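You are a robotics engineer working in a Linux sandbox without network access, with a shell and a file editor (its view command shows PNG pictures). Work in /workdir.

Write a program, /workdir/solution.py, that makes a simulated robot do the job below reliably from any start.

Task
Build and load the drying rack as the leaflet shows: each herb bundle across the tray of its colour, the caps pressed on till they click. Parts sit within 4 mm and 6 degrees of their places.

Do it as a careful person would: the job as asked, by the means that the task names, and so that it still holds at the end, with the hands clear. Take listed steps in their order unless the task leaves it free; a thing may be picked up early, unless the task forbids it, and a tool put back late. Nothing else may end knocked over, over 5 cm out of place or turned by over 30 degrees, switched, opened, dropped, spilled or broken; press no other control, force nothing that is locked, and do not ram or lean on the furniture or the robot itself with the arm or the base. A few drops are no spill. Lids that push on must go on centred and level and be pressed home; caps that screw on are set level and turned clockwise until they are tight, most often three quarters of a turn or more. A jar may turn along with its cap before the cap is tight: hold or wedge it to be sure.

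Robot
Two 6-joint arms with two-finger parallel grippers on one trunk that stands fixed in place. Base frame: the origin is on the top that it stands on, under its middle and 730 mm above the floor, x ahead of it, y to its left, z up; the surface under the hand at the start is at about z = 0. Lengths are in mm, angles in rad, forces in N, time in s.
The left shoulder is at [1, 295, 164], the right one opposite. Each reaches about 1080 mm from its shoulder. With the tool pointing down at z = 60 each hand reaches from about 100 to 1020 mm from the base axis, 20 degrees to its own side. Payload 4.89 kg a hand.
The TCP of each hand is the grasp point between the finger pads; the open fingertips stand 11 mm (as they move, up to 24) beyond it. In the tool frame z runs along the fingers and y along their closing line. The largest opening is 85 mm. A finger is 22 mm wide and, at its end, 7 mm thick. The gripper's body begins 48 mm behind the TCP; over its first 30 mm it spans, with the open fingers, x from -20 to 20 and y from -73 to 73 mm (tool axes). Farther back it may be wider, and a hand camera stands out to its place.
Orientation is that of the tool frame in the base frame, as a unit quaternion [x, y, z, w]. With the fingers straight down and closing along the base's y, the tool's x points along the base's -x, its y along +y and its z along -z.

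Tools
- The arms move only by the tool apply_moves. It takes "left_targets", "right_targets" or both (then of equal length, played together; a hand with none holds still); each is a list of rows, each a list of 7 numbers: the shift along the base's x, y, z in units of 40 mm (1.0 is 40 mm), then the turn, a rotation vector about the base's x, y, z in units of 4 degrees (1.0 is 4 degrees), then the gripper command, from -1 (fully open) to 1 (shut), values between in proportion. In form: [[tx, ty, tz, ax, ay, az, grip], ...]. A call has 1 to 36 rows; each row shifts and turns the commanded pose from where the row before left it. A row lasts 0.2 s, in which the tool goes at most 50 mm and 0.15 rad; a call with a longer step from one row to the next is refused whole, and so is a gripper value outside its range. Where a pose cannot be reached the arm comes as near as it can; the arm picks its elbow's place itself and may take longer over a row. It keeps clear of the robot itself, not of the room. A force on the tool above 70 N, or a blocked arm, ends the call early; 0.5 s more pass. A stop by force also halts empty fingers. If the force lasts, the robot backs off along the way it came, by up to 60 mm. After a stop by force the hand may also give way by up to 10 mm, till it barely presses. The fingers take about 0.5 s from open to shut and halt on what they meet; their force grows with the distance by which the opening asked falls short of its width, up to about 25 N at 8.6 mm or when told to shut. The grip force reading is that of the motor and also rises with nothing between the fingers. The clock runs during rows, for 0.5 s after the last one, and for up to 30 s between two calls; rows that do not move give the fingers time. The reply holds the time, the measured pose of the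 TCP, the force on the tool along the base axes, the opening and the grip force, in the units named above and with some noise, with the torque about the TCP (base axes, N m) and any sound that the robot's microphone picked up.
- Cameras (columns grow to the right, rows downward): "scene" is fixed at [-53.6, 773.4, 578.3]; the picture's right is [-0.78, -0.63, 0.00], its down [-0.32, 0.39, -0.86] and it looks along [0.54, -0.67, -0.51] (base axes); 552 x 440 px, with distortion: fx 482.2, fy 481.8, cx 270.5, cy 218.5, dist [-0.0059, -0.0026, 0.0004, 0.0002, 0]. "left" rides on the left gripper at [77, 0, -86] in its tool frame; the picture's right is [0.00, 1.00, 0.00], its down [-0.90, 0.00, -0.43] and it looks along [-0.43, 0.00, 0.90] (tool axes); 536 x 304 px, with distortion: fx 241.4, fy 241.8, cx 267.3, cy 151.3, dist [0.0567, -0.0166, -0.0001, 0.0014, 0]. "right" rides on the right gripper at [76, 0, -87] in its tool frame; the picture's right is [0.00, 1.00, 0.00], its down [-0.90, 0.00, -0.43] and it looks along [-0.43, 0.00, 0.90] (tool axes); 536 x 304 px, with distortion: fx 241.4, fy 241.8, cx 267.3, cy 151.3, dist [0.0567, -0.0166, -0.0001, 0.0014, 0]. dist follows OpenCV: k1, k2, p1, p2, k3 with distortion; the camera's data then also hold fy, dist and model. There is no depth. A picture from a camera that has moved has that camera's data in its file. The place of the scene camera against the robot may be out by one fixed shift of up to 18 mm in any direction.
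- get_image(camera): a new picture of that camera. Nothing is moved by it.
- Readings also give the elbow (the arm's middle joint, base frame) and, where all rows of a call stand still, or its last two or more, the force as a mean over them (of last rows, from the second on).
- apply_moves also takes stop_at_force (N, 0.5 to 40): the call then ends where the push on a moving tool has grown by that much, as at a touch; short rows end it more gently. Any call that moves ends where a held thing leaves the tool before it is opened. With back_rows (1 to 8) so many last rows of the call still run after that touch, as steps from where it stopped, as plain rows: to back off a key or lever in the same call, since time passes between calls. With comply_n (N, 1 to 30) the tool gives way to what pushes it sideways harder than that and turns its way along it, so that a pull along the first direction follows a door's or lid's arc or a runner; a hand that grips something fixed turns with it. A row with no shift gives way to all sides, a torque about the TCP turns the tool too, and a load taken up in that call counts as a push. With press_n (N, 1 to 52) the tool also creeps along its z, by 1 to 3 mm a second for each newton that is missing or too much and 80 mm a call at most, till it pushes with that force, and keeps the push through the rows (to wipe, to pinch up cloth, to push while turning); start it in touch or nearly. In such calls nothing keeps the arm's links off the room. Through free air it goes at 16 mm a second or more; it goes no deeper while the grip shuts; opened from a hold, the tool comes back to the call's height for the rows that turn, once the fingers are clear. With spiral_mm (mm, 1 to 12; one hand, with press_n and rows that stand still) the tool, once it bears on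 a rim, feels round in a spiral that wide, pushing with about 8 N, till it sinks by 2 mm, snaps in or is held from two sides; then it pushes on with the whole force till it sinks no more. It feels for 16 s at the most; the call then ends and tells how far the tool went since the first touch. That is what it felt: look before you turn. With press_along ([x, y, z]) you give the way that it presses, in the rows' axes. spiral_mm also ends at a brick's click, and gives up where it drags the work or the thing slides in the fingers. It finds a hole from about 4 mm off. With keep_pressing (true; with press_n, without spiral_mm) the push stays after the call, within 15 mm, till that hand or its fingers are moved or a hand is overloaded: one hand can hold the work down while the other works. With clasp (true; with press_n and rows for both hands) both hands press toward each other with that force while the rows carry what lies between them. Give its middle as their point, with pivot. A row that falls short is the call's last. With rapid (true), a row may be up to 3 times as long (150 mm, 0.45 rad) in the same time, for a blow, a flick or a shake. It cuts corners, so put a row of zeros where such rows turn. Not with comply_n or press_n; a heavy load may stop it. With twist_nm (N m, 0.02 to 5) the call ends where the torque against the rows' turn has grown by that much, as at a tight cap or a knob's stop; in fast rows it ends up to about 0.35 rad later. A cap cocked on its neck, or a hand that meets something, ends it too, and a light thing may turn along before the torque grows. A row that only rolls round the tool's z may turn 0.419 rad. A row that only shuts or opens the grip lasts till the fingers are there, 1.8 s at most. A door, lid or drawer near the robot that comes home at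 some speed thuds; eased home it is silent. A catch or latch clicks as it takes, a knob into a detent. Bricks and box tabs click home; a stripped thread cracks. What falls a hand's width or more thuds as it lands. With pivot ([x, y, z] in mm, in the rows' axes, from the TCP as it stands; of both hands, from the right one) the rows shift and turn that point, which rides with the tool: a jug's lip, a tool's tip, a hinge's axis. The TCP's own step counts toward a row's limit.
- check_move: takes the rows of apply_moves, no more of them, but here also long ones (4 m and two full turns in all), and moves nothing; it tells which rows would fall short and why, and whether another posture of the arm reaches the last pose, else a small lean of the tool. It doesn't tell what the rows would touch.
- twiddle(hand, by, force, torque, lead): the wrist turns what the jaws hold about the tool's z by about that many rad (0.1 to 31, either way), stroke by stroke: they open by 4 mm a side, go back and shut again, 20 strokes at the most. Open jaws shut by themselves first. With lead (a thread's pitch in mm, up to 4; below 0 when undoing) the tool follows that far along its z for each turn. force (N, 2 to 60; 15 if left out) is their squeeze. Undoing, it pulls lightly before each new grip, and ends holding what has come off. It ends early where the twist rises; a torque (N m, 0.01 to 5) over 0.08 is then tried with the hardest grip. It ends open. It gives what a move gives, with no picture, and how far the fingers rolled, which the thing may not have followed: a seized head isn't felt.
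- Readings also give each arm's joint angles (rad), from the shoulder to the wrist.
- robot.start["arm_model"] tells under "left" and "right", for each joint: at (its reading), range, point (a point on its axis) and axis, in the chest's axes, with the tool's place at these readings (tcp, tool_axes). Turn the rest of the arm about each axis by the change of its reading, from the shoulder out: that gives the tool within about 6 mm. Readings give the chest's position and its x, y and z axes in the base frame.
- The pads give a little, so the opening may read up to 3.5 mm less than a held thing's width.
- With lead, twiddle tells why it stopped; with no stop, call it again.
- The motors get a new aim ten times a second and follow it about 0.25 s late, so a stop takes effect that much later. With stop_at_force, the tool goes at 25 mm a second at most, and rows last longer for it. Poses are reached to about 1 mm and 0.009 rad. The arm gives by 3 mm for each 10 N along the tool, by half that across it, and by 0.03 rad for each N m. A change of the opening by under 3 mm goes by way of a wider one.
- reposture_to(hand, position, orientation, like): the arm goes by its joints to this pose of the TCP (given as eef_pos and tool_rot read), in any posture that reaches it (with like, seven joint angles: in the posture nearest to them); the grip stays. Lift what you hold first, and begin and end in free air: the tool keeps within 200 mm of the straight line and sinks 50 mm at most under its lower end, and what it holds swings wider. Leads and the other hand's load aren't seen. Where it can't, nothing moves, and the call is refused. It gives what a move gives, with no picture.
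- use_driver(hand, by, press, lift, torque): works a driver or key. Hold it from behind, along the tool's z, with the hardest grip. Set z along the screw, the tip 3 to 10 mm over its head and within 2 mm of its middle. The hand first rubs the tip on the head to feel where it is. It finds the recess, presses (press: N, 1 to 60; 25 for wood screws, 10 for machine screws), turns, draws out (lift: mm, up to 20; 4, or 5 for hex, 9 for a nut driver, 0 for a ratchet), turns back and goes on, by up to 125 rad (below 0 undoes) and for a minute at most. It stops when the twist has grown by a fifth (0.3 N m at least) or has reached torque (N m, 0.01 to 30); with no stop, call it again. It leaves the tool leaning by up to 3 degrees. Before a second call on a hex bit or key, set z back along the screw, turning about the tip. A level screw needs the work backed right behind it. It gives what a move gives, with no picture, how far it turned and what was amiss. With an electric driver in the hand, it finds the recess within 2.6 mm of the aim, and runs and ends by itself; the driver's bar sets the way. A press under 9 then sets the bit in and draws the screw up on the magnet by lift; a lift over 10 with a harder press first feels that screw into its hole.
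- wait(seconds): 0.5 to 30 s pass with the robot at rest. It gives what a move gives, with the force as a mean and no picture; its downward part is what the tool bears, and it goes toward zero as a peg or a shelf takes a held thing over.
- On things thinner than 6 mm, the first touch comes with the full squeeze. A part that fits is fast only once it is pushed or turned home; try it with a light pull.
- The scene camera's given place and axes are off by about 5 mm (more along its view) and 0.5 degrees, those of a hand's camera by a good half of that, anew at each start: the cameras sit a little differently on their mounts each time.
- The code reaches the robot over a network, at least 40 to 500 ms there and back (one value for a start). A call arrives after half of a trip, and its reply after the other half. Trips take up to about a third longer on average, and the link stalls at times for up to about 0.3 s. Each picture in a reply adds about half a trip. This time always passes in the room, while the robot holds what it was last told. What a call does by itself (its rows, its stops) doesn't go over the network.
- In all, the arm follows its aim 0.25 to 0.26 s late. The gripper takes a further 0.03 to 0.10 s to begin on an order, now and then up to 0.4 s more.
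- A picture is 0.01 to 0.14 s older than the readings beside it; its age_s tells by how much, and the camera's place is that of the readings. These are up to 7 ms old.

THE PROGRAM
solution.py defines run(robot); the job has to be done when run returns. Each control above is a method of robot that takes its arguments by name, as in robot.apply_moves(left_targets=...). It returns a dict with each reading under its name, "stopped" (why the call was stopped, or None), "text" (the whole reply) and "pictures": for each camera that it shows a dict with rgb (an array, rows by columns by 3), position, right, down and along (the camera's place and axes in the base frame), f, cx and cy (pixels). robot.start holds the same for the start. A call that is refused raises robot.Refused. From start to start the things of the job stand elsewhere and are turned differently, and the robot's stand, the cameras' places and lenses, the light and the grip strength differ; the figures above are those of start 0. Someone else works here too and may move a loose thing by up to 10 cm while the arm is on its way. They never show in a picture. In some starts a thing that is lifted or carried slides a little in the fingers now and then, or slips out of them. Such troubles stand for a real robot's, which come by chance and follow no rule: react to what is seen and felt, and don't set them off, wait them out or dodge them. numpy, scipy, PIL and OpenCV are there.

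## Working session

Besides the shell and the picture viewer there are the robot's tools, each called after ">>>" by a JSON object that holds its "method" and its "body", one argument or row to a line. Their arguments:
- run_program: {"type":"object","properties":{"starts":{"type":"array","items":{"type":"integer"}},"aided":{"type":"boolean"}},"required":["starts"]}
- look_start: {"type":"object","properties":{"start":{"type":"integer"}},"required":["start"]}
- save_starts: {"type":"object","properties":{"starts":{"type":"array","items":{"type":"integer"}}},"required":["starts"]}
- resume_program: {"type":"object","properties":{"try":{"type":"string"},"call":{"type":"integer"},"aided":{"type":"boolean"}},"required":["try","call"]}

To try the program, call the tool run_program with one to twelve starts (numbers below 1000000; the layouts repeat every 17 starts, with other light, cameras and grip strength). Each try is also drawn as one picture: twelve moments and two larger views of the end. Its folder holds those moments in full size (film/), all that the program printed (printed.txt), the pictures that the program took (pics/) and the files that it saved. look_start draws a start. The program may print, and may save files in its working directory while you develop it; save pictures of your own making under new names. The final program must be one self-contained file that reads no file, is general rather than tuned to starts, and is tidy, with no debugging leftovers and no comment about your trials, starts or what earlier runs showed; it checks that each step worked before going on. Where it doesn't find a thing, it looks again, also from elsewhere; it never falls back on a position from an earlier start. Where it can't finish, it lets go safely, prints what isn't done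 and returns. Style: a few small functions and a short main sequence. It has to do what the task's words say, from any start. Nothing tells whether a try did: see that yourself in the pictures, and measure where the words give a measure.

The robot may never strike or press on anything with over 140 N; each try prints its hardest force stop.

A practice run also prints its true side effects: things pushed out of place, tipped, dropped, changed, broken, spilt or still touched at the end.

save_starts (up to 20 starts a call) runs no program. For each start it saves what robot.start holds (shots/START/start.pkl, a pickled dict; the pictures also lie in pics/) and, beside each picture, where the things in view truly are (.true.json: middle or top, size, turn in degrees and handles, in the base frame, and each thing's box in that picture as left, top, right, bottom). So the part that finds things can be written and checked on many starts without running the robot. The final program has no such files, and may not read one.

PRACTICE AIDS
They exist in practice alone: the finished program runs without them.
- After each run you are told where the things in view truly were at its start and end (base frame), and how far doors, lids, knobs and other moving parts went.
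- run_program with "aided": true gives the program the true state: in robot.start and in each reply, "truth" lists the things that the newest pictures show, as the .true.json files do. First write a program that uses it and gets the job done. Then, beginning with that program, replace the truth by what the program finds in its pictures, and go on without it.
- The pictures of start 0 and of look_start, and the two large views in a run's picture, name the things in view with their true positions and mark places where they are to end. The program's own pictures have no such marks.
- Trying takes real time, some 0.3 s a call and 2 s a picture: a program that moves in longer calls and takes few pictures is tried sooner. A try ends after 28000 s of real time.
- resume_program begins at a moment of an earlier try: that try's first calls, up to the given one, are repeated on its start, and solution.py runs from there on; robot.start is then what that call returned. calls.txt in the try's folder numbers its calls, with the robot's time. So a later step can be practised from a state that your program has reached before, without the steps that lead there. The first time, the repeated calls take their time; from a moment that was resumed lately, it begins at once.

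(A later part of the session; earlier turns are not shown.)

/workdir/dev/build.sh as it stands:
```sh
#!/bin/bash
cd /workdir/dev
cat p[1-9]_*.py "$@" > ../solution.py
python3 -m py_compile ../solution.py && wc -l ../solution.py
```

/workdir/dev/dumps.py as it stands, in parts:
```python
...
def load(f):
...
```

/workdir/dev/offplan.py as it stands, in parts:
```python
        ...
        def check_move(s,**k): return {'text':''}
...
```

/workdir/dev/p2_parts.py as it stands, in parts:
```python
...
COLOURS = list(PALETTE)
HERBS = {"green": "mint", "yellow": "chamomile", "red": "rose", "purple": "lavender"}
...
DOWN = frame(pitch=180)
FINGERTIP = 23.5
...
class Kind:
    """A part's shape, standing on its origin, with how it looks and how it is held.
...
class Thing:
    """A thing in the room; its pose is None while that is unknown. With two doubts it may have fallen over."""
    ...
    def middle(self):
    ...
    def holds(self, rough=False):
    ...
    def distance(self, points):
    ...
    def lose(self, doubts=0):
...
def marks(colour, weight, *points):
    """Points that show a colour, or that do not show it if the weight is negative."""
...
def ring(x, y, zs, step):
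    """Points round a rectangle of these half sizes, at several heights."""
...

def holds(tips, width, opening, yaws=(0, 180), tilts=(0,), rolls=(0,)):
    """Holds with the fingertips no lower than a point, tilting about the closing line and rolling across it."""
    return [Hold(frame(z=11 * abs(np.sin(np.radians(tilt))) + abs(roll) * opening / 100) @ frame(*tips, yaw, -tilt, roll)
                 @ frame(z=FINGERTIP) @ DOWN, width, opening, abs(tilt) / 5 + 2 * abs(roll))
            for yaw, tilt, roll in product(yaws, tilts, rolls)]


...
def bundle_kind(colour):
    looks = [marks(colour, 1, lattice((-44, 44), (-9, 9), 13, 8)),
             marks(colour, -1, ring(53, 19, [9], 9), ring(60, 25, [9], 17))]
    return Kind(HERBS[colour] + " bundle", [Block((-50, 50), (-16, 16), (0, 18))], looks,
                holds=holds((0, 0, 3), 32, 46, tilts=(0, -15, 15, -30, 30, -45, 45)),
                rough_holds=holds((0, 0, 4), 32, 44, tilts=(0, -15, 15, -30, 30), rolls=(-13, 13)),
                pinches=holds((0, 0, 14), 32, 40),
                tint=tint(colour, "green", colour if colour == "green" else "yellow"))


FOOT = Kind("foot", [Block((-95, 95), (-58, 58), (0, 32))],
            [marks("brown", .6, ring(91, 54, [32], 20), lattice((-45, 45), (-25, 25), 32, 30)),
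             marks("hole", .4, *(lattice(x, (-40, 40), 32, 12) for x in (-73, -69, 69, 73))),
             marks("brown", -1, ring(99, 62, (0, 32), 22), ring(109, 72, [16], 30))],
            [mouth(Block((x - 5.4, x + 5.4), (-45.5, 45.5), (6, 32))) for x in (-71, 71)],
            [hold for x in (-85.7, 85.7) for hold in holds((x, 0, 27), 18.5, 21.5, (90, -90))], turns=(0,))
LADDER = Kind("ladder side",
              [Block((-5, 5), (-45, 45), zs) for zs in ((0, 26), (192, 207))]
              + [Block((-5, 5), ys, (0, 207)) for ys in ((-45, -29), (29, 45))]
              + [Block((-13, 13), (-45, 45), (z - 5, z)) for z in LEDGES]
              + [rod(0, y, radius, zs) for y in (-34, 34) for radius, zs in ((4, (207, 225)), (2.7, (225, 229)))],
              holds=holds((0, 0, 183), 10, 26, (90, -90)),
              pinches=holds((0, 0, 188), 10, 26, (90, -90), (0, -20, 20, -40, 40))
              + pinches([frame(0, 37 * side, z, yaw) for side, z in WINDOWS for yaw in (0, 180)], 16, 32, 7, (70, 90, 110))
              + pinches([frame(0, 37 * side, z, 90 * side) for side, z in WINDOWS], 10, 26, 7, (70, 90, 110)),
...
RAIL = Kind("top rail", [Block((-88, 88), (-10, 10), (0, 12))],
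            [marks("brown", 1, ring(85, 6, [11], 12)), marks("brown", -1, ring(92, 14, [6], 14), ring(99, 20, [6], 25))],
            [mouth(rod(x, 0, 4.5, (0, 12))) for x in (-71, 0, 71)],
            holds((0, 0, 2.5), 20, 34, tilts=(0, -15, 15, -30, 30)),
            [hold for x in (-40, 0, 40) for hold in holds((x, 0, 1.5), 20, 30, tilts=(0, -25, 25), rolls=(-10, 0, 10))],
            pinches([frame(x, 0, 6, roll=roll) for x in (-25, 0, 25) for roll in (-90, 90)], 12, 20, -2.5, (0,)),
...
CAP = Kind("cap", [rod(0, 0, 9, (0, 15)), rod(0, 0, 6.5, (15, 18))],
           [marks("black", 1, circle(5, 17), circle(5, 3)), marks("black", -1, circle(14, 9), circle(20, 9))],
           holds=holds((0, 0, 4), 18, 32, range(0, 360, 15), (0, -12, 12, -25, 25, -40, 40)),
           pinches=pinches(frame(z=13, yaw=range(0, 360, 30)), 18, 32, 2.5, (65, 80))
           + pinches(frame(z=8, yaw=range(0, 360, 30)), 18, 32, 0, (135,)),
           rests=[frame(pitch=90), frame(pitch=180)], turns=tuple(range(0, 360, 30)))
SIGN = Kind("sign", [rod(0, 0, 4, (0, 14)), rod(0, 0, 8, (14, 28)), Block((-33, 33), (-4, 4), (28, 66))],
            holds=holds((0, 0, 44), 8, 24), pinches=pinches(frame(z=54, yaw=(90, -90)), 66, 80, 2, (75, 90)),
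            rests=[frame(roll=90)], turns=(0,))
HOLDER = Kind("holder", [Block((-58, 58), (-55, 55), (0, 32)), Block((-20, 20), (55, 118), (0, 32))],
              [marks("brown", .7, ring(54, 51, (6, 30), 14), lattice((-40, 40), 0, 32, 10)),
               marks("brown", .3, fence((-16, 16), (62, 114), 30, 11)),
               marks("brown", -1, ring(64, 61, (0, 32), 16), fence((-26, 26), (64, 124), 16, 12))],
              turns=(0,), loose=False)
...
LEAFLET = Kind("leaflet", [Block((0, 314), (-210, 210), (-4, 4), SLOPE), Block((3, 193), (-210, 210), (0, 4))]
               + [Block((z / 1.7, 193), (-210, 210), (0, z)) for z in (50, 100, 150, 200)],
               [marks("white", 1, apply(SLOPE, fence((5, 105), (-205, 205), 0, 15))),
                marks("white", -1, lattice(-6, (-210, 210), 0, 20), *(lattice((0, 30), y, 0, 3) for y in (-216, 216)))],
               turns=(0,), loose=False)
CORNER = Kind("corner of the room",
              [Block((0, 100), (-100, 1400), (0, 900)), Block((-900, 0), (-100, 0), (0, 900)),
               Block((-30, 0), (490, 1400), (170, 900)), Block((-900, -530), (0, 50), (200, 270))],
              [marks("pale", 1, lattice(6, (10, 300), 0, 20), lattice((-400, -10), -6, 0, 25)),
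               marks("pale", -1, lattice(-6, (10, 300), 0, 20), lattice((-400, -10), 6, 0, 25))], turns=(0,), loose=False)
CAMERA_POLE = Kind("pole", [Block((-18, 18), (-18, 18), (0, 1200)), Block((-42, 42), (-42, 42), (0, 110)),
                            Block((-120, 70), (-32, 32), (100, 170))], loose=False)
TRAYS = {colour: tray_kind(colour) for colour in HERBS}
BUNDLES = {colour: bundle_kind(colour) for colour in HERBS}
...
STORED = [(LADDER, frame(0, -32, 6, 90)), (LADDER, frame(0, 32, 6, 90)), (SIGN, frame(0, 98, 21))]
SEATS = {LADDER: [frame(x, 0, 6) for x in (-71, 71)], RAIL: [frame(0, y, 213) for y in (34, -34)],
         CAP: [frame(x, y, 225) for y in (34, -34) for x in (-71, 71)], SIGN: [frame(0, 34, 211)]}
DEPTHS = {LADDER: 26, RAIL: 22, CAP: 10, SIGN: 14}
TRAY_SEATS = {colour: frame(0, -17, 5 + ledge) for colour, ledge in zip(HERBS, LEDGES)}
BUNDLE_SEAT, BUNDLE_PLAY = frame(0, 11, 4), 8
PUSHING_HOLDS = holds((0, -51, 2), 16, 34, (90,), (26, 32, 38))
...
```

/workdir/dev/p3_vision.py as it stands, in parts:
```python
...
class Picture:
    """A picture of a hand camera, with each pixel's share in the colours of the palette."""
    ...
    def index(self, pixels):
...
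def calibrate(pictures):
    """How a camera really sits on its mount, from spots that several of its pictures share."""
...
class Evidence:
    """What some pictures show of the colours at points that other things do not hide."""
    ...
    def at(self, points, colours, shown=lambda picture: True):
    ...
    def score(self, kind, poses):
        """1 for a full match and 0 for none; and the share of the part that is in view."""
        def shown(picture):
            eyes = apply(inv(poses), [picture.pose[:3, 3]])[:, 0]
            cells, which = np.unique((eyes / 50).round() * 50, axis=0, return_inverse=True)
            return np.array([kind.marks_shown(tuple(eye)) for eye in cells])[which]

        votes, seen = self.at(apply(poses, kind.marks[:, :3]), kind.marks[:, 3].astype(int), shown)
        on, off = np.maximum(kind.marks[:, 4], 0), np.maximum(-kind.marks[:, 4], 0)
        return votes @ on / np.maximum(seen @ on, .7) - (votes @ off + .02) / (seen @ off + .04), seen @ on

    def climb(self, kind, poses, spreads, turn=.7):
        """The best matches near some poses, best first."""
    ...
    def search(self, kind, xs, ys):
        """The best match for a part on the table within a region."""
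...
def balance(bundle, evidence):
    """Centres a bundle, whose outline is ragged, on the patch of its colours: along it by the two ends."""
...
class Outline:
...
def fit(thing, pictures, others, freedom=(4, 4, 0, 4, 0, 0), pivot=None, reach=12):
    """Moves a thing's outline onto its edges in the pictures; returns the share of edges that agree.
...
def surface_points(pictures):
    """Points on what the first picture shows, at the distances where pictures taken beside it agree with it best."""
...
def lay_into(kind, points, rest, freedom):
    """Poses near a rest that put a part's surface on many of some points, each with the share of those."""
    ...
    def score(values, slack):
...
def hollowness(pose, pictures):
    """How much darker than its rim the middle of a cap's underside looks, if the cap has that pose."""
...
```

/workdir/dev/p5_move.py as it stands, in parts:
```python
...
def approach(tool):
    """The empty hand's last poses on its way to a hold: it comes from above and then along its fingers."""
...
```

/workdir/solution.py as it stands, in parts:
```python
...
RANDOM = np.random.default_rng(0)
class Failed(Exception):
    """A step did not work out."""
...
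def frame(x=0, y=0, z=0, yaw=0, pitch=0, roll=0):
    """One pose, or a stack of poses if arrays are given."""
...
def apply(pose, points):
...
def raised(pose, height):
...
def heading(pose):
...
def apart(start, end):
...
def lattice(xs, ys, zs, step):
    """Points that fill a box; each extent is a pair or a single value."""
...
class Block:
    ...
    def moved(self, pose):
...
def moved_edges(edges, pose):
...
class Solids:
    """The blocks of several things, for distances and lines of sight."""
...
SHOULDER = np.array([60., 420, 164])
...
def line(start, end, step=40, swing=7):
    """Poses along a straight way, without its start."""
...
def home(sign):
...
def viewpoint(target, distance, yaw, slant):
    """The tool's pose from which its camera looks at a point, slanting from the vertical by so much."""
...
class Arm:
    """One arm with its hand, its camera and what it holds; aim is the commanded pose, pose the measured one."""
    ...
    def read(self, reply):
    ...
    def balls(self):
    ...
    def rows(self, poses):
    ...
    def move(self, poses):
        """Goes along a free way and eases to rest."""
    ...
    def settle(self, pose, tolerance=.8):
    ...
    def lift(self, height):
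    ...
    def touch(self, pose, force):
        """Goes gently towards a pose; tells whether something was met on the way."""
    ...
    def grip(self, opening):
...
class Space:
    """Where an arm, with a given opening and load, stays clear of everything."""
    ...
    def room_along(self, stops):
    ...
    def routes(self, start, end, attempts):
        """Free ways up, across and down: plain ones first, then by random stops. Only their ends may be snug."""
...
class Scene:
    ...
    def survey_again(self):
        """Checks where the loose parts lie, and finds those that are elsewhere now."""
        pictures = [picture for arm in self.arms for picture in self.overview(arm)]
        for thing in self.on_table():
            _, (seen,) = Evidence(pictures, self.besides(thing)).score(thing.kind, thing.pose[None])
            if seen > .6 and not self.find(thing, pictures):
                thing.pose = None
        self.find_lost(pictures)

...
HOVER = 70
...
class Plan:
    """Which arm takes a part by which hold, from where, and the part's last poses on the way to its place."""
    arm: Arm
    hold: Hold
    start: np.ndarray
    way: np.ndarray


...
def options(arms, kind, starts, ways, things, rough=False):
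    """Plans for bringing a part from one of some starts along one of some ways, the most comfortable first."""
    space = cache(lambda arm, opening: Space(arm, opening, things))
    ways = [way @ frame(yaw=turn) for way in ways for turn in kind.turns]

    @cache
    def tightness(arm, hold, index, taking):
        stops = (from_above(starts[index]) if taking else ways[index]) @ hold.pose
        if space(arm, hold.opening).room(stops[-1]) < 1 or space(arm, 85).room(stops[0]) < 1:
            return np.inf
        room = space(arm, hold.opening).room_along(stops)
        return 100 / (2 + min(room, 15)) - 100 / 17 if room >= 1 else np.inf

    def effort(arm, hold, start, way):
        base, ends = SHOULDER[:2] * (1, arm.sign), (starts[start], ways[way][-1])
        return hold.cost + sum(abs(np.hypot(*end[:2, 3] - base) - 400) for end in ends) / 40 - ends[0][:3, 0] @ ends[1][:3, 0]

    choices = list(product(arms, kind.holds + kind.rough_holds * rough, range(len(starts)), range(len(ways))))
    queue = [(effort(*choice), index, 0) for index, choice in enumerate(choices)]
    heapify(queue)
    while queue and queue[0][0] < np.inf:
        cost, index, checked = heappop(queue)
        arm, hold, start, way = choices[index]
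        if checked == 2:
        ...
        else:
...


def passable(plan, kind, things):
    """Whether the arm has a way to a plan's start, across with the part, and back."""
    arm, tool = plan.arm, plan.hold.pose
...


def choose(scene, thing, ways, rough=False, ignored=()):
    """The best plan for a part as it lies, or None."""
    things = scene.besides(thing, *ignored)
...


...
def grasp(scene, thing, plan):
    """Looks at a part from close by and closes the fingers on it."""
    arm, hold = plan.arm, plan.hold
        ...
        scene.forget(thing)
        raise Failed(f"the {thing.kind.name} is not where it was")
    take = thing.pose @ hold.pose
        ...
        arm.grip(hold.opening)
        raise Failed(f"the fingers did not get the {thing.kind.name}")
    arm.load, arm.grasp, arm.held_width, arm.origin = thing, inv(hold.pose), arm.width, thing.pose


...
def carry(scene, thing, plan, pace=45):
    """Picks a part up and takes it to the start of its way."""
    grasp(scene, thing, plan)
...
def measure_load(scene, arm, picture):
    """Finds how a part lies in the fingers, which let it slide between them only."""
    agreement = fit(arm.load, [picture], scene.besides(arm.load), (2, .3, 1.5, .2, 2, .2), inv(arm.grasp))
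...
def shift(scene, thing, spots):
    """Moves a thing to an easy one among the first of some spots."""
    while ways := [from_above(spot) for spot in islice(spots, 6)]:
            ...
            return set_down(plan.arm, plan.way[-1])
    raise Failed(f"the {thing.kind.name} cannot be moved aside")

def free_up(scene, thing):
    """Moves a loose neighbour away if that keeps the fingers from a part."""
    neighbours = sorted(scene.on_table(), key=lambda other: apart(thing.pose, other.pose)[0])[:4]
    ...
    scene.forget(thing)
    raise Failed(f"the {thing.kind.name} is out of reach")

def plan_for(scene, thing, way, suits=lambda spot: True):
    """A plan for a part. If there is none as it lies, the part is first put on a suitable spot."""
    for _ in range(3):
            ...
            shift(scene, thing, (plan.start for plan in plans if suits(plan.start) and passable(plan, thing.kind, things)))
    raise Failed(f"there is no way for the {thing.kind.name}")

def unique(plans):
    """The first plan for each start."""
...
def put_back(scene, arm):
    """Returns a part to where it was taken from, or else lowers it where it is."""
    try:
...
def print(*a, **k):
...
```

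```bash
cd /workdir/dev; python3 - <<'E'
def sub(f, a, b):
    s=open(f).read(); assert s.count(a)>=1, (f,a); open(f,'w').write(s.replace(a,b,1))
f='p2_parts.py'
sub(f,'tilts=(0,), rolls=(0,)):','tilts=(0,), rolls=(0,), cost=0):')
sub(f,'width, opening, abs(tilt) / 5 + 2 * abs(roll))','width, opening, cost + abs(tilt) / 5 + 2 * abs(roll))')
sub(f,'''tilts=(0, -15, 15, -30, 30, -45, 45)),
''','''tilts=(0, -15, 15, -30, 30, -45, 45)) + holds((0, 0, 13), 32, 40, cost=18),
''')
sub(f,'''                pinches=holds((0, 0, 14), 32, 40),
''','')
sub(f,'(0, -20, 20, -40, 40))\n','(0, -20, 20, -40, 40), cost=20)\n')
E
cat > p6_scene.py <<'E'
# ---------------------------------------------------------------- the scene

class Scene:
    """The arms, and what is known of the things on the table."""

    def __init__(self, robot):
        self.robot, self.arms, self.mirages = robot, [Arm(robot, "right"), Arm(robot, "left")], []
        self.corner, self.leaflet, self.foot = Thing(CORNER), Thing(LEAFLET), Thing(FOOT)
        self.things = [Thing(CAMERA_POLE, np.eye(4)), self.corner, self.leaflet,
                       *map(Thing, [*TRAYS.values(), *BUNDLES.values()]), self.foot,
                       *map(Thing, [RAIL, RAIL, HOLDER, CAP, CAP, CAP, CAP])]

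    def the(self, kind):
        """A part of this kind that is still to be built in."""
        for thing in self.besides():
            if thing.kind is kind and not thing.built:
                return thing
        raise Failed(f"the {kind.name} was not found")

    def besides(self, *things):
        return [thing for thing in self.things if thing.pose is not None and thing not in things]

    def built(self):
        return [thing for thing in self.things if thing.built]

    def lost(self):
        return [thing for thing in self.things if thing.pose is None]

    def on_table(self):
        """The loose parts that lie about, and do not stand in the holder or sit in the rack."""
        return [thing for thing in self.besides(self.foot, *self.built(), *(arm.load for arm in self.arms))
                if thing.kind.loose and (thing.pose[2, 3] < 40 and len(thing.kind.marks) or not thing.upright)]

    def other(self, arm):
        return self.arms[self.arms.index(arm) - 1]

    def table(self):
        x, y = self.corner.pose[:2, 3]
        return (40, x - 8), (y + 8, y + 1192)

    # Getting about and taking pictures

    def travel(self, arm, goal, pace=45):
        space = Space(arm, arm.opening, self.besides(arm.load), self.other(arm), arm.load, arm.grasp)
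        for route in islice(space.routes(arm.aim, goal, 2000), 25):
            outline = route[::-(len(route) // 36 + 1)][::-1]
            if "fall short" not in self.robot.check_move(**arm.rows(outline))["text"]:
                return arm.move([pose for a, b in zip([arm.aim, *route], route) for pose in line(a, b, pace, pace / 4)])
        raise Failed(f"the {arm.side} arm has no free way")

    def park(self, arm):
        if apart(arm.pose, home(arm.sign))[0] > 15:
            self.travel(arm, home(arm.sign))

    def go(self, arm, goal, pace=45):
        self.park(self.other(arm))
        self.travel(arm, goal, pace)

    def picture(self, arm):
        data = self.robot.get_image(camera=arm.side)["pictures"][arm.side]
        return Picture(data, arm, np.vstack([each.balls() for each in self.arms]))

    def view(self, arm, pose):
        arm.grip(85)
        self.go(arm, pose)
        return self.picture(arm)

    def overview(self, arms, swing=0):
        """Pictures from above of each arm's half of the table."""
        stations = ((500, 400, 0), (380, 430, -80), (420, 200, -80), (280, 120, -150))
        return [self.view(arm, viewpoint((x, y * arm.sign, 0), 450, (yaw + swing) * arm.sign, 0))
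                for arm in arms for x, y, yaw in stations]

    def look_at(self, point, yaw, distance, slants, arms=None, steps=((0, 0),)):
        """Pictures of a point from about that direction, by the first arm that has room; none if there is no room."""
        for arm in arms or self.arms[::-1 if point[1] > 0 else 1]:
            space = Space(arm, 85, self.besides())
            for slant, more, swing in product(slants, (0, 70), (0, -30, 30)):
                poses = [viewpoint(point, distance + more, yaw + swing, slant, step) for step in steps]
                if all(space.room(pose) > 20 for pose in poses):
                    return [self.view(arm, pose) for pose in poses]
        return []

    def look_round(self, point, distance, slants):
        return [picture for yaw in (0, 90, 180, 270) for picture in self.look_at(point, yaw, distance, slants)]

    # Finding things

    def confirm(self, thing, pictures, expected):
        """Refines a thing's pose, and tells whether the pictures show it there."""
        kind, others = thing.kind, self.besides(thing)
        if kind in BUNDLES.values():
            trays = [other for other in others if other.kind in TRAYS.values()]
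            others = [other for other in others if other not in trays]
            balance(thing, Evidence(pictures, others))
            if thing.pose[2, 3] < 8:
                in_tray = any(tray.distance([thing.middle * (1, 1, .2)]) < 0 for tray in trays)
                thing.pose = frame(*thing.middle[:2], BUNDLE_SEAT[2, 3] * in_tray, heading(thing.pose))
        elif fit(thing, pictures, others, reach=12 if expected else 5) < (.35 if expected else .55):
            if kind in (CAP, LADDER, SIGN):
                return False
        (score,), (seen,) = Evidence(pictures, others).score(kind, thing.pose[None])
        return min(score, seen - .1) > (.25 if expected else .4)

    def find(self, thing, pictures):
        """Checks a thing's place, or searches the table for it if that is unknown; tells whether it was found."""
        known, rejected = thing.pose, []
        if known is not None and self.confirm(thing, pictures, True):
            return True
        while known is None and len(rejected) < 4 and len(thing.kind.marks) and pictures:
            evidence = Evidence(pictures, self.besides(thing) + self.mirages + rejected)
            thing.pose = evidence.search(thing.kind, *self.table())
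            if self.confirm(thing, pictures, False):
                return True
            rejected.append(copy(thing))
        thing.pose = known
        return False

    def strange_points(self, centre, size):
        """Points round a place that stand above the table and belong to no known thing, and the pictures of them."""
        steps = ((0, 0), (50, 0), (0, 60), (-50, 0), (0, -60))
        target = np.minimum(centre, (np.inf, np.inf, max(size / 3, centre[2] - 150)))
        groups = [self.look_at(target, yaw, 300 + size / 2, (25, 10), steps=steps) for yaw in (0, 120, 240)]
        points = np.vstack([np.empty((0, 3))] + [surface_points(pictures) for pictures in groups if pictures])
        points = np.unique((points[norm((points - centre)[:, :2], axis=1) < 170 + size / 2] / 3).round() * 3, axis=0)
        return RANDOM.permutation(points[Solids(self.besides()).distance(points) > 7])[:300], sum(groups, [])

    def find_fallen(self, thing):
        """Finds a part however it lies near where it was last seen: roughly by its bulk, then by its edges."""
        kind, others = thing.kind, self.besides(thing)
        points, pictures = self.strange_points(thing.last_seen, kind.size)
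        if len(points) < 15:
            return False
        turn = 450 / kind.size
        lean = 0 if kind is CAP or kind in BUNDLES.values() else turn
        freedoms = np.array([(3, 3, 0, turn, 0, 0), (3, 3, 3, turn, lean, lean)])
        poses, shares, freedoms = map(np.array, zip(*((pose, share, freedom) for rest in kind.rests for freedom in freedoms
                                                      for pose, share in lay_into(kind, points, rest, freedom))))
        merits = shares / shares.max() + Evidence(pictures, others).score(kind, poses)[0] + .1 * (freedoms[:, 2] == 0)
        thing.pose = poses[merits.argmax()]
        pictures = self.look_round(thing.middle, 150 + kind.size / 2, (40, 25, 10)) or pictures
        if kind not in BUNDLES.values():
            trials = [(Thing(kind, pose), merit, freedom) for pose, merit, freedom in zip(poses, merits, freedoms)
                      if merit > merits.max() - .35]
            ratings = [fit(trial, pictures, others, freedom) + .3 * merit for trial, merit, freedom in trials]
            thing.pose = trials[np.argmax(ratings)][0].pose
        if kind is CAP:
            thing.pose = max(thing.pose, thing.pose @ frame(z=18, pitch=180), key=lambda pose: hollowness(pose, pictures))
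        if self.confirm(thing, pictures, True):
            thing.doubts = 0
        else:
            thing.pose = None
        return thing.pose is not None

    def find_again(self, thing, pictures):
        """Searches for a part that was seen before, in some pictures and from all sides of its last place."""
        if (thing.doubts > 1 or not len(thing.kind.marks)) and self.find_fallen(thing):
            return
        if self.find(thing, pictures) or self.find(thing, self.look_round(thing.last_seen, 330, (25, 10))):
            if thing.doubts > 1:
                upright = thing.pose
                thing.lose()
                if not self.find_fallen(thing):
                    thing.pose = upright
            thing.doubts = 0

    def find_lost(self, pictures):
        """Searches for all things whose place is unknown, with more pictures from elsewhere if need be."""
        for swing in (0, 40, -20, 80):
            if swing and self.lost():
                pictures = self.overview(self.arms, swing)
                self.mirages = self.mirages[:0 if swing == 80 else None]
            for thing in self.lost():
                if thing.last_seen is not None:
                    self.find_again(thing, pictures)
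                elif self.find(thing, pictures) and thing.kind is HOLDER:
                    self.things += [Thing(kind, thing.pose @ place) for kind, place in STORED]

    def find_furniture(self, pictures):
        x, y, _ = lattice((650, 850), (-850, -450), 0, 6).T
        self.corner.pose = Evidence(pictures, self.besides()).climb(CORNER, frame(x, y), (4, 2, 1), turn=.1)
        x, y, _ = apply(self.corner.pose, lattice((-330, -150), (250, 950), 0, 8)).T
        guesses, evidence = frame(x, y, 0, RANDOM.uniform(-10, 10, len(x))), Evidence(pictures, self.besides(self.leaflet))
        self.leaflet.pose = evidence.climb(LEAFLET, guesses, (12, 7, 4, 2, 1), turn=.3)

    def find_front(self, pictures):
        """Turns the foot's pose so that the face with the label is its front."""
        def brownness(pose):
            def faces(picture):
                _, y, z = apply(inv(pose), [picture.pose[:3, 3]])[0]
                return -58 - y > .3 * z

            label = apply(pose, lattice((-28, 28), -58, (14, 18), 4))
            votes, seen = Evidence(pictures, self.besides(self.foot)).at(label, COLOURS.index("brown"), faces)
            return np.where(seen, votes, .6).mean()

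        self.foot.pose = min((self.foot.pose @ frame(yaw=yaw) for yaw in (0, 180)), key=brownness)

    def survey(self):
        """Finds everything from above, then looks closely all round the foot, which also tunes the cameras."""
        for arm in self.arms:
            arm.lift(380 - arm.pose[2, 3])
        taken = {arm: self.overview([arm]) for arm in self.arms}
        for arm in self.arms:
            arm.mount = calibrate(taken[arm])
        self.find_furniture(sum(taken.values(), []))
        self.find_lost(sum(taken.values(), []))
        for kind in FOOT, HOLDER:
            self.the(kind)
        for arm in self.arms[::-1]:
            for face in self.foot.pose @ frame(0, 0, 16, (0, 90, 180, 270)) @ frame(-50):
                taken[arm] += self.look_at(face[:3, 3], heading(face), 230, (35, 20, 5), [arm])
            arm.mount = calibrate(taken[arm])
        fit(self.foot, sum(taken.values(), []), self.besides(self.foot))
        self.find_front(sum(taken.values(), []))

    def survey_again(self):
        """Checks where the rack and the loose parts are, and finds those that are elsewhere now."""
        for thing in self.besides(self.foot, *self.built()):
            if thing.doubts > 1:
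                thing.lose()
        pictures = self.overview(self.arms)
        for thing in self.lost():
            if thing.doubts > 1:
                self.find_fallen(thing)
        self.find_rack(pictures)
        for thing in self.on_table():
            _, (seen,) = Evidence(pictures, self.besides(thing)).score(thing.kind, thing.pose[None])
            if thing.upright and seen > .6 and not self.find(copy_of := copy(thing), pictures):
                thing.lose()
        self.find_lost(pictures)

    def move_rack(self, pose):
        shift = pose @ inv(self.foot.pose)
        for thing in {self.foot, *self.built()}:
            thing.pose = shift @ thing.pose

    def measure_rack(self, pictures):
        """Moves all that is built to where pictures show it; returns the share of its edges that agree."""
        parts = [(inv(self.foot.pose) @ thing.pose, thing.kind) for thing in dict.fromkeys([self.foot, *self.built()])
                 if thing.kind not in BUNDLES.values()]
        shape = Kind("rack", [block.moved(place) for place, kind in parts for block in kind.blocks],
                     lines=[moved_edges(edges, place) for place, kind in parts for edges in kind.lines])
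        rack = Thing(shape, self.foot.pose)
        agreement = fit(rack, pictures, self.besides(self.foot, *self.built()), (2, 2, 0, 2, 0, 0))
        self.move_rack(rack.pose)
        return agreement

    def find_rack(self, pictures):
        """Follows the rack if it has been shifted as a whole."""
        if self.measure_rack(pictures) < .35:
            found = Evidence(pictures, self.besides(self.foot, *self.built())).search(FOOT, *self.table())
            self.move_rack(min(found, found @ frame(yaw=180), key=lambda pose: apart(pose, self.foot.pose)[1]))
            self.measure_rack(pictures)


E
python3 - <<'E'
def sub(f, a, b):
    s=open(f).read(); assert s.count(a)>=1, (f,a); open(f,'w').write(s.replace(a,b,1))
sub('/workdir/dev/p6_scene.py','not self.find(copy_of := copy(thing), pictures)','not self.find(thing, pictures)')
sub('/workdir/dev/p3_vision.py','''        votes, seen = self.at(apply(poses, kind.marks[:, :3])''','''        if not len(kind.marks):
            return np.ones((2, len(poses)))
        votes, seen = self.at(apply(poses, kind.marks[:, :3])''')
E
cat > p7_hand.py <<'E'
# ---------------------------------------------------------------- planning

@dataclass
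class Plan:
    """Which arm takes a part by which hold, from where, and the part's last poses on the way to its place."""
    arm: Arm
    hold: Hold
    start: np.ndarray
    way: np.ndarray


def from_above(pose):
    return np.array([raised(pose, HOVER), pose])


def options(arms, kind, holds, starts, ways, things):
    """Plans for bringing a part from one of some starts along one of some ways, the most comfortable first."""
    space = cache(lambda arm, opening: Space(arm, opening, things))
    starts, ways = np.array(starts), [way @ frame(yaw=turn) for way in ways for turn in kind.turns]
    ends = np.array([way[-1] for way in ways])

    def tightness(arm, hold, way):
        stops = [*way @ hold.pose, *approach(way[-1] @ hold.pose)[1::-1]]
        if space(arm, hold.opening).room(stops[-3]) < 1 or space(arm, 85).room(stops[-1]) < 1:
            return np.inf
        room = space(arm, hold.opening).room_along(stops)
        return 100 / (2 + min(room, 15)) - 100 / 17 if room >= 1 else np.inf

    def stretch(poses):
        return np.array([abs(norm(poses[:, :2, 3] - SHOULDER[:2] * (1, arm.sign), axis=1) - 400) / 40 for arm in arms])

    costs = (np.array([hold.cost for hold in holds])[:, None, None] - starts[:, :3, 0] @ ends[:, :3, 0].T
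             + stretch(starts)[:, None, :, None] + stretch(ends)[:, None, None])
    taken, placed = set(), set()
    while costs.min() < np.inf:
        arm, hold, start, way = np.unravel_index(costs.argmin(), costs.shape)
        if (arm, hold, start) not in taken and (len(starts) == 1 or (arm, hold, way) in placed):
            taken.add((arm, hold, start))
            costs[arm, hold, start] += tightness(arms[arm], holds[hold], from_above(starts[start]))
        elif (arm, hold, way) not in placed:
            placed.add((arm, hold, way))
            costs[arm, hold, :, way] += tightness(arms[arm], holds[hold], ways[way])
        else:
            costs[(arm, hold, start, way) if len(starts) == 1 else np.s_[:, :, start]] = np.inf
            yield Plan(arms[arm], holds[hold], starts[start], ways[way])


def passable(plan, kind, things):
    """Whether the arm has a way to a plan's start, across with the part, and back."""
    arm, tool = plan.arm, plan.hold.pose
    empty, loaded = Space(arm, 85, things), Space(arm, plan.hold.width, things, None, Thing(kind), inv(tool))
    legs = ((loaded, raised(plan.start, HOVER) @ tool, plan.way[0] @ tool),
            (empty, home(arm.sign), approach(plan.start @ tool)[0]), (empty, approach(plan.way[-1] @ tool)[0], home(arm.sign)))
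    return all(next(space.routes(a, b, 120), None) for space, a, b in legs)


def choose(scene, thing, ways, rough=False, ignored=()):
    """The best plan for a part as it lies, or None."""
    things = scene.besides(thing, *ignored)
    plans = islice(options(scene.arms, thing.kind, thing.holds(rough), [thing.pose], ways, things), 8)
    return next((plan for plan in plans if passable(plan, thing.kind, things)), None)


def reachable(scene, thing, things, rough=False):
    return any(options(scene.arms, thing.kind, thing.holds(rough), [thing.pose], [from_above(thing.pose)], things))


def free_spots(scene, thing, near, avoid=()):
    """Places on the table with room for a thing, the nearest to a point first; a fallen thing may stay lying."""
    (_, far), (right, left) = scene.table()
    x, y, yaw = RANDOM.uniform((150, right + 100, -180), (far - 100, left - 100, 180), (4000, 3)).T
    rests = RANDOM.choice(thing.kind.rests[:1 if thing.upright else None], 4000)
    solids = Solids([*scene.besides(thing), *avoid])
    for pose in (frame(x, y, 0, yaw) @ rests)[np.argsort(np.hypot(x - near[0], y - near[1]))]:
        if solids.distance(apply(pose, thing.kind.hull)).min() > 20:
            yield pose


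# ---------------------------------------------------------------- handling

def withdraw(arm):
    """Opens the fingers just enough and takes them away from a part."""
    arm.load = None
    arm.grip(arm.hold.opening)
    above, back, _ = approach(arm.aim)
    arm.move(line(arm.aim, back, 20) + line(back, above, 20))


def close_on(arm, thing, hold):
    _, back, take = approach(thing.pose @ hold.pose)
    arm.hold = hold
    arm.grip(hold.opening)
    arm.settle(back)
    if not arm.touch(take, 5) or apart(arm.pose, take)[0] < 3:
        arm.settle(take)
        arm.grip(0)
        if abs(arm.width - hold.width) < 4:
            arm.load, arm.grasp, arm.origin = thing, inv(hold.pose), thing.pose
            return
    withdraw(arm)
    thing.doubts += 1
    raise Failed(f"the fingers did not get the {thing.kind.name}")


def grasp(scene, thing, plan):
    """Looks at a part from close by and closes the fingers on it."""
    if not scene.find(thing, [scene.view(plan.arm, approach(thing.pose @ plan.hold.pose)[0])]):
        scene.mirages += [copy(thing)] * (thing.kind is CAP)
        thing.doubts += 1
        if thing is not scene.foot:
            thing.lose()
        raise Failed(f"the {thing.kind.name} is not where it was")
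    close_on(plan.arm, thing, plan.hold)


def carry(scene, thing, plan, pace=45):
    """Picks a part up and takes it to the start of its way."""
    grasp(scene, thing, plan)
    plan.arm.move(line(plan.arm.aim, raised(plan.arm.aim, HOVER), min(pace, 20)))
    scene.go(plan.arm, plan.way[0] @ plan.hold.pose, pace)


def release(arm, pose):
    """Lets go of a part that has come to rest at a pose."""
    arm.load.pose = pose
    withdraw(arm)


def measure_load(scene, arm, picture):
    """Finds how a part lies in the fingers, which let it slide between them only."""
    fit(arm.load, [picture], scene.besides(arm.load), (2.5, .3, 2.5, .2, 3, .2), arm.pose)
    arm.grasp = inv(arm.pose) @ arm.load.pose


def bring(arm, pose):
    arm.settle(pose @ inv(arm.grasp))


def push(arm, pose, force):
    """Takes a carried part gently towards a pose; tells whether it met something."""
    return arm.touch(pose @ inv(arm.grasp), force)


def lower(arm, goal):
    """Lowers a carried part until it rests."""
    bring(arm, raised(goal, 30))
    push(arm, raised(goal, -2), 3)
    if arm.load.pose[2, 3] > goal[2, 3] + 10:
        raise Failed(f"something is under the {arm.load.kind.name}")


def shift(scene, thing, spots):
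    """Moves a thing to an easy one among the first of some spots."""
    spots = islice(spots, 300)
    while ways := [from_above(spot) for spot in islice(spots, 6)]:
        if plan := choose(scene, thing, ways, rough=True):
            carry(scene, thing, plan)
            lower(plan.arm, plan.way[-1])
            return release(plan.arm, plan.way[-1])
    raise Failed(f"the {thing.kind.name} cannot be moved aside")


def free_up(scene, thing):
    """Moves a loose neighbour away if that keeps the fingers from a part."""
    neighbours = sorted(scene.on_table(), key=lambda other: norm(other.middle - thing.middle))[:4]
    for other in neighbours:
        if choose(scene, thing, [from_above(thing.pose)], rough=True, ignored=[other]):
            if other is not thing:
                shift(scene, other, free_spots(scene, other, other.middle, [Thing(HOLDER, frame(*thing.middle[:2]))]))
            return
    thing.lose(doubts=1)
    raise Failed(f"the {thing.kind.name} is out of reach")


def plan_for(scene, thing, ways, suits=lambda spot: True):
    """A plan for a part. If there is none as it lies, the part is first put on a suitable spot."""
    for _ in range(3):
        if suits(thing.pose) and (plan := choose(scene, thing, ways)):
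            return plan
        if thing in scene.on_table():
            free_up(scene, thing)
            things, spots = scene.besides(thing), free_spots(scene, thing, (thing.middle + ways[0][0, :3, 3]) / 2)
            plans = options(scene.arms, thing.kind, thing.holds(), list(islice(spots, 500 // len(ways))), ways, things)
            shift(scene, thing, (plan.start for plan in plans if suits(plan.start) and passable(plan, thing.kind, things)))
    thing.doubts += 1
    raise Failed(f"there is no way for the {thing.kind.name}")


def put_back(scene, arm):
    """Returns a part to where it was taken from, or else lowers it where it is."""
    thing = arm.load
    thing.doubts += 1
    try:
        arm.touch(raised(arm.aim, 30), 8)
        scene.go(arm, raised(arm.origin, HOVER) @ inv(arm.grasp), 14)
        lower(arm, arm.origin)
        release(arm, arm.origin)
    except Failed:
        if arm.load:
            arm.touch(raised(arm.aim, -apply(thing.pose, thing.kind.hull)[:, 2].min()), 3)
            thing.doubts += 1
            withdraw(arm)


def free_hands(scene):
    for arm in scene.arms:
        if arm.load:
            put_back(scene, arm)
        if arm.pose[2, 3] < 300:
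            arm.touch(raised(arm.aim, 30), 8)


E
cat > p8_job.py <<'E'
# ---------------------------------------------------------------- the foot

def tray_way(foot, colour):
    """A carried tray's way onto its ledges; it ends short, where the hand that carries it still clears the rack."""
    return foot @ TRAY_SEATS[colour] @ frame(0, (-100, -14, -14), (10, 10, 0))


def pushing_room(arm, hold, foot, colour, things):
    """The room that an arm has to push a tray home from the end of its way."""
    stops = [*approach(tray_way(foot, colour)[-1] @ hold.pose), foot @ TRAY_SEATS[colour] @ frame(0, 2, 1) @ hold.pose]
    return Space(arm, hold.opening, things).room_along(stops)


def with_frame(scene, foot):
    """What will stand on the table when the trays go in, apart from the loose parts."""
    return ([thing for thing in scene.besides() if not thing.kind.loose or thing.kind is SIGN] + [Thing(FOOT, foot)]
            + [Thing(kind, foot @ seat) for kind in (LADDER, RAIL, CAP) for seat in SEATS[kind]])


def loadable(scene, foot, margin):
    """Whether every tray could be slid into a rack that stands there."""
    things, tray = with_frame(scene, foot), Thing(TRAYS["green"])

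    def carries(arm, hold, way):
        return (Space(arm, hold.opening, things, None, tray, inv(hold.pose)).room(way[0] @ hold.pose) > margin
                and Space(arm, hold.opening, things).room_along(way @ hold.pose) > margin)

    return all(any(carries(arm, hold, tray_way(foot, colour)) for arm in scene.arms for hold in tray.kind.holds)
               and any(pushing_room(arm, hold, foot, colour, things) > margin for arm in scene.arms for hold in PUSHING_HOLDS)
               for colour in HERBS)


def turning_plan(scene):
    """How to drag and turn the foot so that its front is free, and which loose parts lie in the way of that."""
    foot, choices = scene.foot, []
    for x, y, turn in RANDOM.uniform((-130, -130, -190), (70, 130, 190), (1200, 3)):
        way = np.array([foot.pose, *frame(x, y) @ foot.pose @ frame(yaw=np.linspace(0, turn, 13))])
        swept = np.vstack(apply(np.array([*line(*way[:2], 15), *way]), ring(95, 58, [9], 15)))
        in_way = [thing for thing in scene.besides(foot) if thing.distance(swept).min() < 7]
        if all(thing.kind.loose for thing in in_way):
            choices.append((100 * len(in_way) + np.hypot(x, y) + abs(turn) / 4, way, in_way))
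    for _, way, in_way in sorted(choices, key=lambda choice: choice[0]):
        if loadable(scene, way[-1], 8) and (plan := choose(scene, foot, [way], ignored=in_way)):
            return plan, in_way
    raise Failed("there is no room to turn the foot")


def place_foot(scene):
    """The foot stays where it is, unless its front has no room for the trays."""
    foot = scene.foot
    if not loadable(scene, foot.pose, 4):
        plan, in_way = turning_plan(scene)
        for thing in in_way:
            shift(scene, thing, free_spots(scene, thing, thing.middle, [Thing(FOOT, pose) for pose in plan.way]))
        grasp(scene, foot, plan)
        stops, plan.arm.load = [foot.pose, *plan.way[1:]], None
        try:
            plan.arm.move([pose @ plan.hold.pose for a, b in zip(stops, stops[1:]) for pose in line(a, b, 8, 3)])
        finally:
            end = plan.arm.pose @ plan.arm.grasp
            foot.pose = frame(*end[:2, 3], 0, heading(end))
            withdraw(plan.arm)
        if not scene.find(foot, [scene.view(plan.arm, plan.arm.aim)]):
            raise Failed("the foot is not where it should be")
    foot.built = True


def clear_round_rack(scene):
    """Moves parts that the finished rack would put out of reach, as far as the hands get at them now."""
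    foot = scene.foot.pose
    rack = with_frame(scene, foot) + [Thing(TRAYS[colour], foot @ TRAY_SEATS[colour]) for colour in HERBS]
    for thing in scene.on_table():
        if not reachable(scene, thing, rack, True) and reachable(scene, thing, scene.besides(thing), True):
            spots = free_spots(scene, thing, thing.middle, [Thing(FOOT, foot @ frame(y=y)) for y in (-90, 70)])
            shift(scene, thing, (spot for spot in spots if reachable(scene, Thing(thing.kind, spot), rack)))


# ---------------------------------------------------------------- ladders, rails, caps and the sign

def free_seats(scene, kind):
    taken = [thing.pose for thing in scene.built() if thing.kind is kind]
    return [seat for seat in scene.foot.pose @ SEATS[kind] if all(apart(seat, pose)[0] > 10 for pose in taken)]


def lay_flat(scene, rail):
    """A rail that has fallen on its side is leaned over so far that it tips flat when let go."""
    free_up(scene, rail)
    spots = (spot for spot in free_spots(scene, rail, rail.middle) if spot[2, 2] > .99)
    shift(scene, rail, (spot @ lean for spot in spots for lean in (np.eye(4), frame(z=7.7, roll=50))))
    rail.pose = frame(*rail.pose[:2, 3], 0, heading(rail.pose))


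def thread(scene, arm, seat):
    """Feels for the opening under a carried part, round its seat in the foot's frame, and lowers the part into it."""
    part, depth = arm.load, DEPTHS[arm.load.kind]
    for count in range(36):
        if count % 6 == 0:
            bring(arm, scene.foot.pose @ raised(seat, depth + 14))
            picture = scene.picture(arm)
            if scene.measure_rack([picture]) < .25 and arm.pose[2, 2] < -.7:
                raise Failed("the rack is not where it was")
            measure_load(scene, arm, picture)
        radius = .5 * np.sqrt(count)
        goal = scene.foot.pose @ frame(radius * np.cos(2.4 * count), radius * np.sin(2.4 * count)) @ seat
        bring(arm, raised(goal, part.pose[2, 3] - seat[2, 3]))
        if not push(arm, raised(goal, -10), 3):
            break
        if part.pose[2, 3] < seat[2, 3] + depth / 2 + 1:
            return
        arm.lift(4)
    part.doubts += 1
    raise Failed(f"the {part.kind.name} does not go in")


def clicked(arm):
    return arm.sounds[-1:] in (["snap"], ["click"])


def press(arm, pose, forces):
    """Presses harder and harder, but not after a click."""
    for force in forces:
        if not clicked(arm):
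            arm.touch(pose, force)


def press_home(scene, arm, part):
    """Presses on a mounted part with the shut fingertips, which also tells whether it is down on its seat."""
    top = part.pose @ frame(z=TOPS[part.kind] + FINGERTIP, yaw=range(0, 360, 30)) @ DOWN
    arm, tool = max(product([arm, scene.other(arm)], top),
                    key=lambda choice: min(Space(choice[0], 0, scene.besides(part)).room_along(from_above(choice[1])), 5))
    arm.grip(0)
    scene.go(arm, raised(tool, HOVER))
    arm.settle(raised(tool, 25))
    arm.sounds.clear()
    press(arm, raised(tool, -7), (8, 14, 22) if part.kind is CAP else (6, 10))
    excess = arm.pose[2, 3] - tool[2, 3]
    arm.lift(HOVER)
    if abs(excess) > 3.5 and not clicked(arm):
        part.pose, part.built, part.doubts = raised(part.pose, excess), False, 2
        raise Failed(f"the {part.kind.name} is not on its seat")


def mount(scene, kind):
    """A part goes into or onto the next seat of its kind; a cap is pressed until it clicks."""
    if not (seats := free_seats(scene, kind)):
        return
    part = scene.the(kind)
    if kind is RAIL and not part.upright:
        lay_flat(scene, part)
    plan = plan_for(scene, part, [from_above(seat) for seat in seats[:1 if part.upright else None]])
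    arm, seat = plan.arm, inv(scene.foot.pose) @ plan.way[-1]
    carry(scene, part, plan)
    arm.sounds.clear()
    thread(scene, arm, seat)
    press(arm, raised(arm.aim, -12), (6, 10) if kind is CAP else (6,))
    home, part.built = clicked(arm) if kind is CAP else abs(part.pose[2, 3] - seat[2, 3]) < 2, True
    release(arm, scene.foot.pose @ seat)
    if not home:
        press_home(scene, arm, part)


# ---------------------------------------------------------------- bundles and trays

def look_at_rack(scene, arm, height):
    """Measures the rack from its front, and returns the pictures."""
    for each in arm, scene.other(arm):
        front = apply(scene.foot.pose, [(0, -45, height)])[0]
        pictures = scene.look_at(front, heading(scene.foot.pose) + 90, 230, (50, 35, 20), [each])
        if pictures and scene.measure_rack(pictures) > .35:
            return pictures
    raise Failed("the rack is not where it was")


def lay_bundle(scene, tray, bundle):
    """A bundle goes across its tray; the side wall, which it nudges, tells where the middle is."""
    plan = plan_for(scene, bundle, [from_above(tray.pose @ BUNDLE_SEAT)])
    arm, seat = plan.arm, inv(tray.pose) @ plan.way[-1]
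    carry(scene, bundle, plan)
    if not scene.find(tray, [scene.picture(arm)]):
        tray.doubts += 1
        raise Failed(f"the {tray.kind.name} is not where it was")
    lower(arm, tray.pose @ seat)
    arm.lift(1.5)
    push(arm, bundle.pose @ frame(BUNDLE_PLAY + 4.5), 4)
    bring(arm, bundle.pose @ frame(-BUNDLE_PLAY))
    push(arm, raised(bundle.pose, -1.5), 3)
    tray.pose = frame(*bundle.middle[:2], seat[2, 3], heading(bundle.pose)) @ inv(seat)
    release(arm, tray.pose @ seat)
    pictures = scene.look_at(bundle.middle, heading(arm.aim) + 180, 220, (0, 15), [arm]) or [scene.view(arm, arm.aim)]
    if not (scene.find(tray, pictures) and scene.find(bundle, pictures)):
        raise Failed(f"the {bundle.kind.name} is not seen in its tray")


def fill_tray(scene, colour):
    """Puts a tray within easy reach if need be and lays its bundle in; returns the plan for carrying the tray."""
    tray, bundle, ways = scene.the(TRAYS[colour]), scene.the(BUNDLES[colour]), [tray_way(scene.foot.pose, colour)]

    def fillable(pose):
        things = [*scene.besides(tray, bundle), Thing(tray.kind, pose)]
        return pose[2, 3] == 0 and reachable(scene, Thing(bundle.kind, pose @ BUNDLE_SEAT), things)

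    plan = plan_for(scene, tray, ways, fillable)
    for _ in range(3):
        lay_bundle(scene, tray, bundle)
        offset = inv(tray.pose @ BUNDLE_SEAT) @ bundle.pose
        if abs(offset[0, 3]) < 5.5 and abs(offset[1, 3]) < 2.5 and abs(offset[1, 0]) < .06:
            return choose(scene, tray, ways) or plan
    raise Failed(f"the {bundle.kind.name} does not lie true in its tray")


def slide_in(scene, colour, plan):
    """A filled tray goes by its knob onto its ledges."""
    tray, bundle, arm = scene.the(TRAYS[colour]), scene.the(BUNDLES[colour]), plan.arm
    look_at_rack(scene, arm, TRAY_SEATS[colour][2, 3])
    plan.way = tray_way(scene.foot.pose, colour)
    bundle.lose()
    carry(scene, tray, plan, 14)
    for aside in (0, 1.5, -1.5):
        outside, inside, short = tray_way(scene.foot.pose, colour) @ frame(aside)
        measure_load(scene, arm, scene.picture(arm))
        if apart(arm.grasp, inv(plan.hold.pose))[1] > 10:
            raise Failed(f"the {tray.kind.name} sags in the fingers")
        bring(arm, outside)
        if not push(arm, inside, 2) or apart(tray.pose, inside)[0] < 3:
            push(arm, raised(short, -1), 3)
            bundle.pose = short @ BUNDLE_SEAT
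            return release(arm, short)
        bring(arm, outside)
    raise Failed(f"the {tray.kind.name} caught on the rack")


def push_home(scene, colour):
    """A tray on its ledges is pushed against its stop by a hand that leans away from the rack, and eased back."""
    tray, bundle, foot = scene.the(TRAYS[colour]), scene.the(BUNDLES[colour]), scene.foot
    arms, things = sorted(scene.arms, key=lambda arm: apart(arm.pose, tray.pose)[0]), scene.besides(tray, bundle)
    arm, hold = max(product(arms, PUSHING_HOLDS), key=lambda choice: min(pushing_room(*choice, foot.pose, colour, things), 8))
    scene.go(arm, approach(tray.pose @ hold.pose)[0])
    close_on(arm, tray, hold)
    seat = foot.pose @ TRAY_SEATS[colour]
    push(arm, seat @ frame(0, 5, 1.5), 5)
    bring(arm, tray.pose @ frame(0, -1.5, -1.5))
    bundle.pose = seat @ BUNDLE_SEAT
    release(arm, seat)
    pictures = look_at_rack(scene, arm, seat[2, 3])
    tray.pose = seat = foot.pose @ TRAY_SEATS[colour]
    fit(tray, pictures, scene.besides(tray, bundle), (2, 2, 0, 1, 0, 0))
    if apart(tray.pose, seat)[0] > 5:
        raise Failed(f"the {tray.kind.name} is not home")
    tray.pose, tray.built, bundle.pose, bundle.built = seat, True, seat @ BUNDLE_SEAT, True


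def load_tray(scene, colour):
    if scene.the(TRAYS[colour]) in scene.on_table():
        slide_in(scene, colour, fill_tray(scene, colour))
    push_home(scene, colour)


# ---------------------------------------------------------------- the job

def persist(scene, step, *arguments):
    """Does a step; after any trouble the hands are freed and the table is surveyed before the next attempt."""
    for attempt in range(6):
        try:
            if attempt and scene.foot.pose is not None:
                free_hands(scene)
                scene.survey_again()
            return step(scene, *arguments)
        except (Failed, scene.robot.Refused) as trouble:
            if attempt == 5:
                raise Failed(trouble) from trouble
            print(f"Trying again: {trouble}")


def build(scene):
    persist(scene, Scene.survey)
    persist(scene, place_foot)
    for kind in LADDER, RAIL, CAP:
        persist(scene, clear_round_rack)
        for _ in SEATS[kind]:
            persist(scene, mount, kind)
    for colour in HERBS:
        persist(scene, load_tray, colour)
    persist(scene, mount, SIGN)


def run(robot):
    scene = Scene(robot)
    try:
        build(scene)
        print("The rack is built and loaded.")
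    except Failed as trouble:
        missing = [thing.kind.name for thing in scene.things if thing.kind.loose and not thing.built]
        print(f"Not finished, because {trouble}. Not in place: {', '.join(missing)}.")
    with suppress(Failed, robot.Refused):
        free_hands(scene)
        for arm in scene.arms:
            scene.park(arm)
E
python3 - <<'E'
def sub(f, a, b):
    s=open(f).read(); assert s.count(a)>=1, (f,a); open(f,'w').write(s.replace(a,b,1))
sub('/workdir/dev/p2_parts.py','DEPTHS = {LADDER: 26, RAIL: 22, CAP: 10, SIGN: 14}\n','DEPTHS = {LADDER: 26, RAIL: 22, CAP: 10, SIGN: 14}\nTOPS = {LADDER: 207, RAIL: 12, CAP: 18, SIGN: 66}\n')
sub('/workdir/dev/p8_job.py','''    home, part.built = clicked(arm) if kind is CAP else abs(part.pose[2, 3] - seat[2, 3]) < 2, True
    release(arm, scene.foot.pose @ seat)
    if not home:''','''    seated = clicked(arm) if kind is CAP else abs(part.pose[2, 3] - seat[2, 3]) < 2
    part.built = True
    release(arm, scene.foot.pose @ seat)
    if not seated:''')
E
./build.sh; awk 'length>130' ../solution.py | wc -l
```

```text
1658 ../solution.py
0
```

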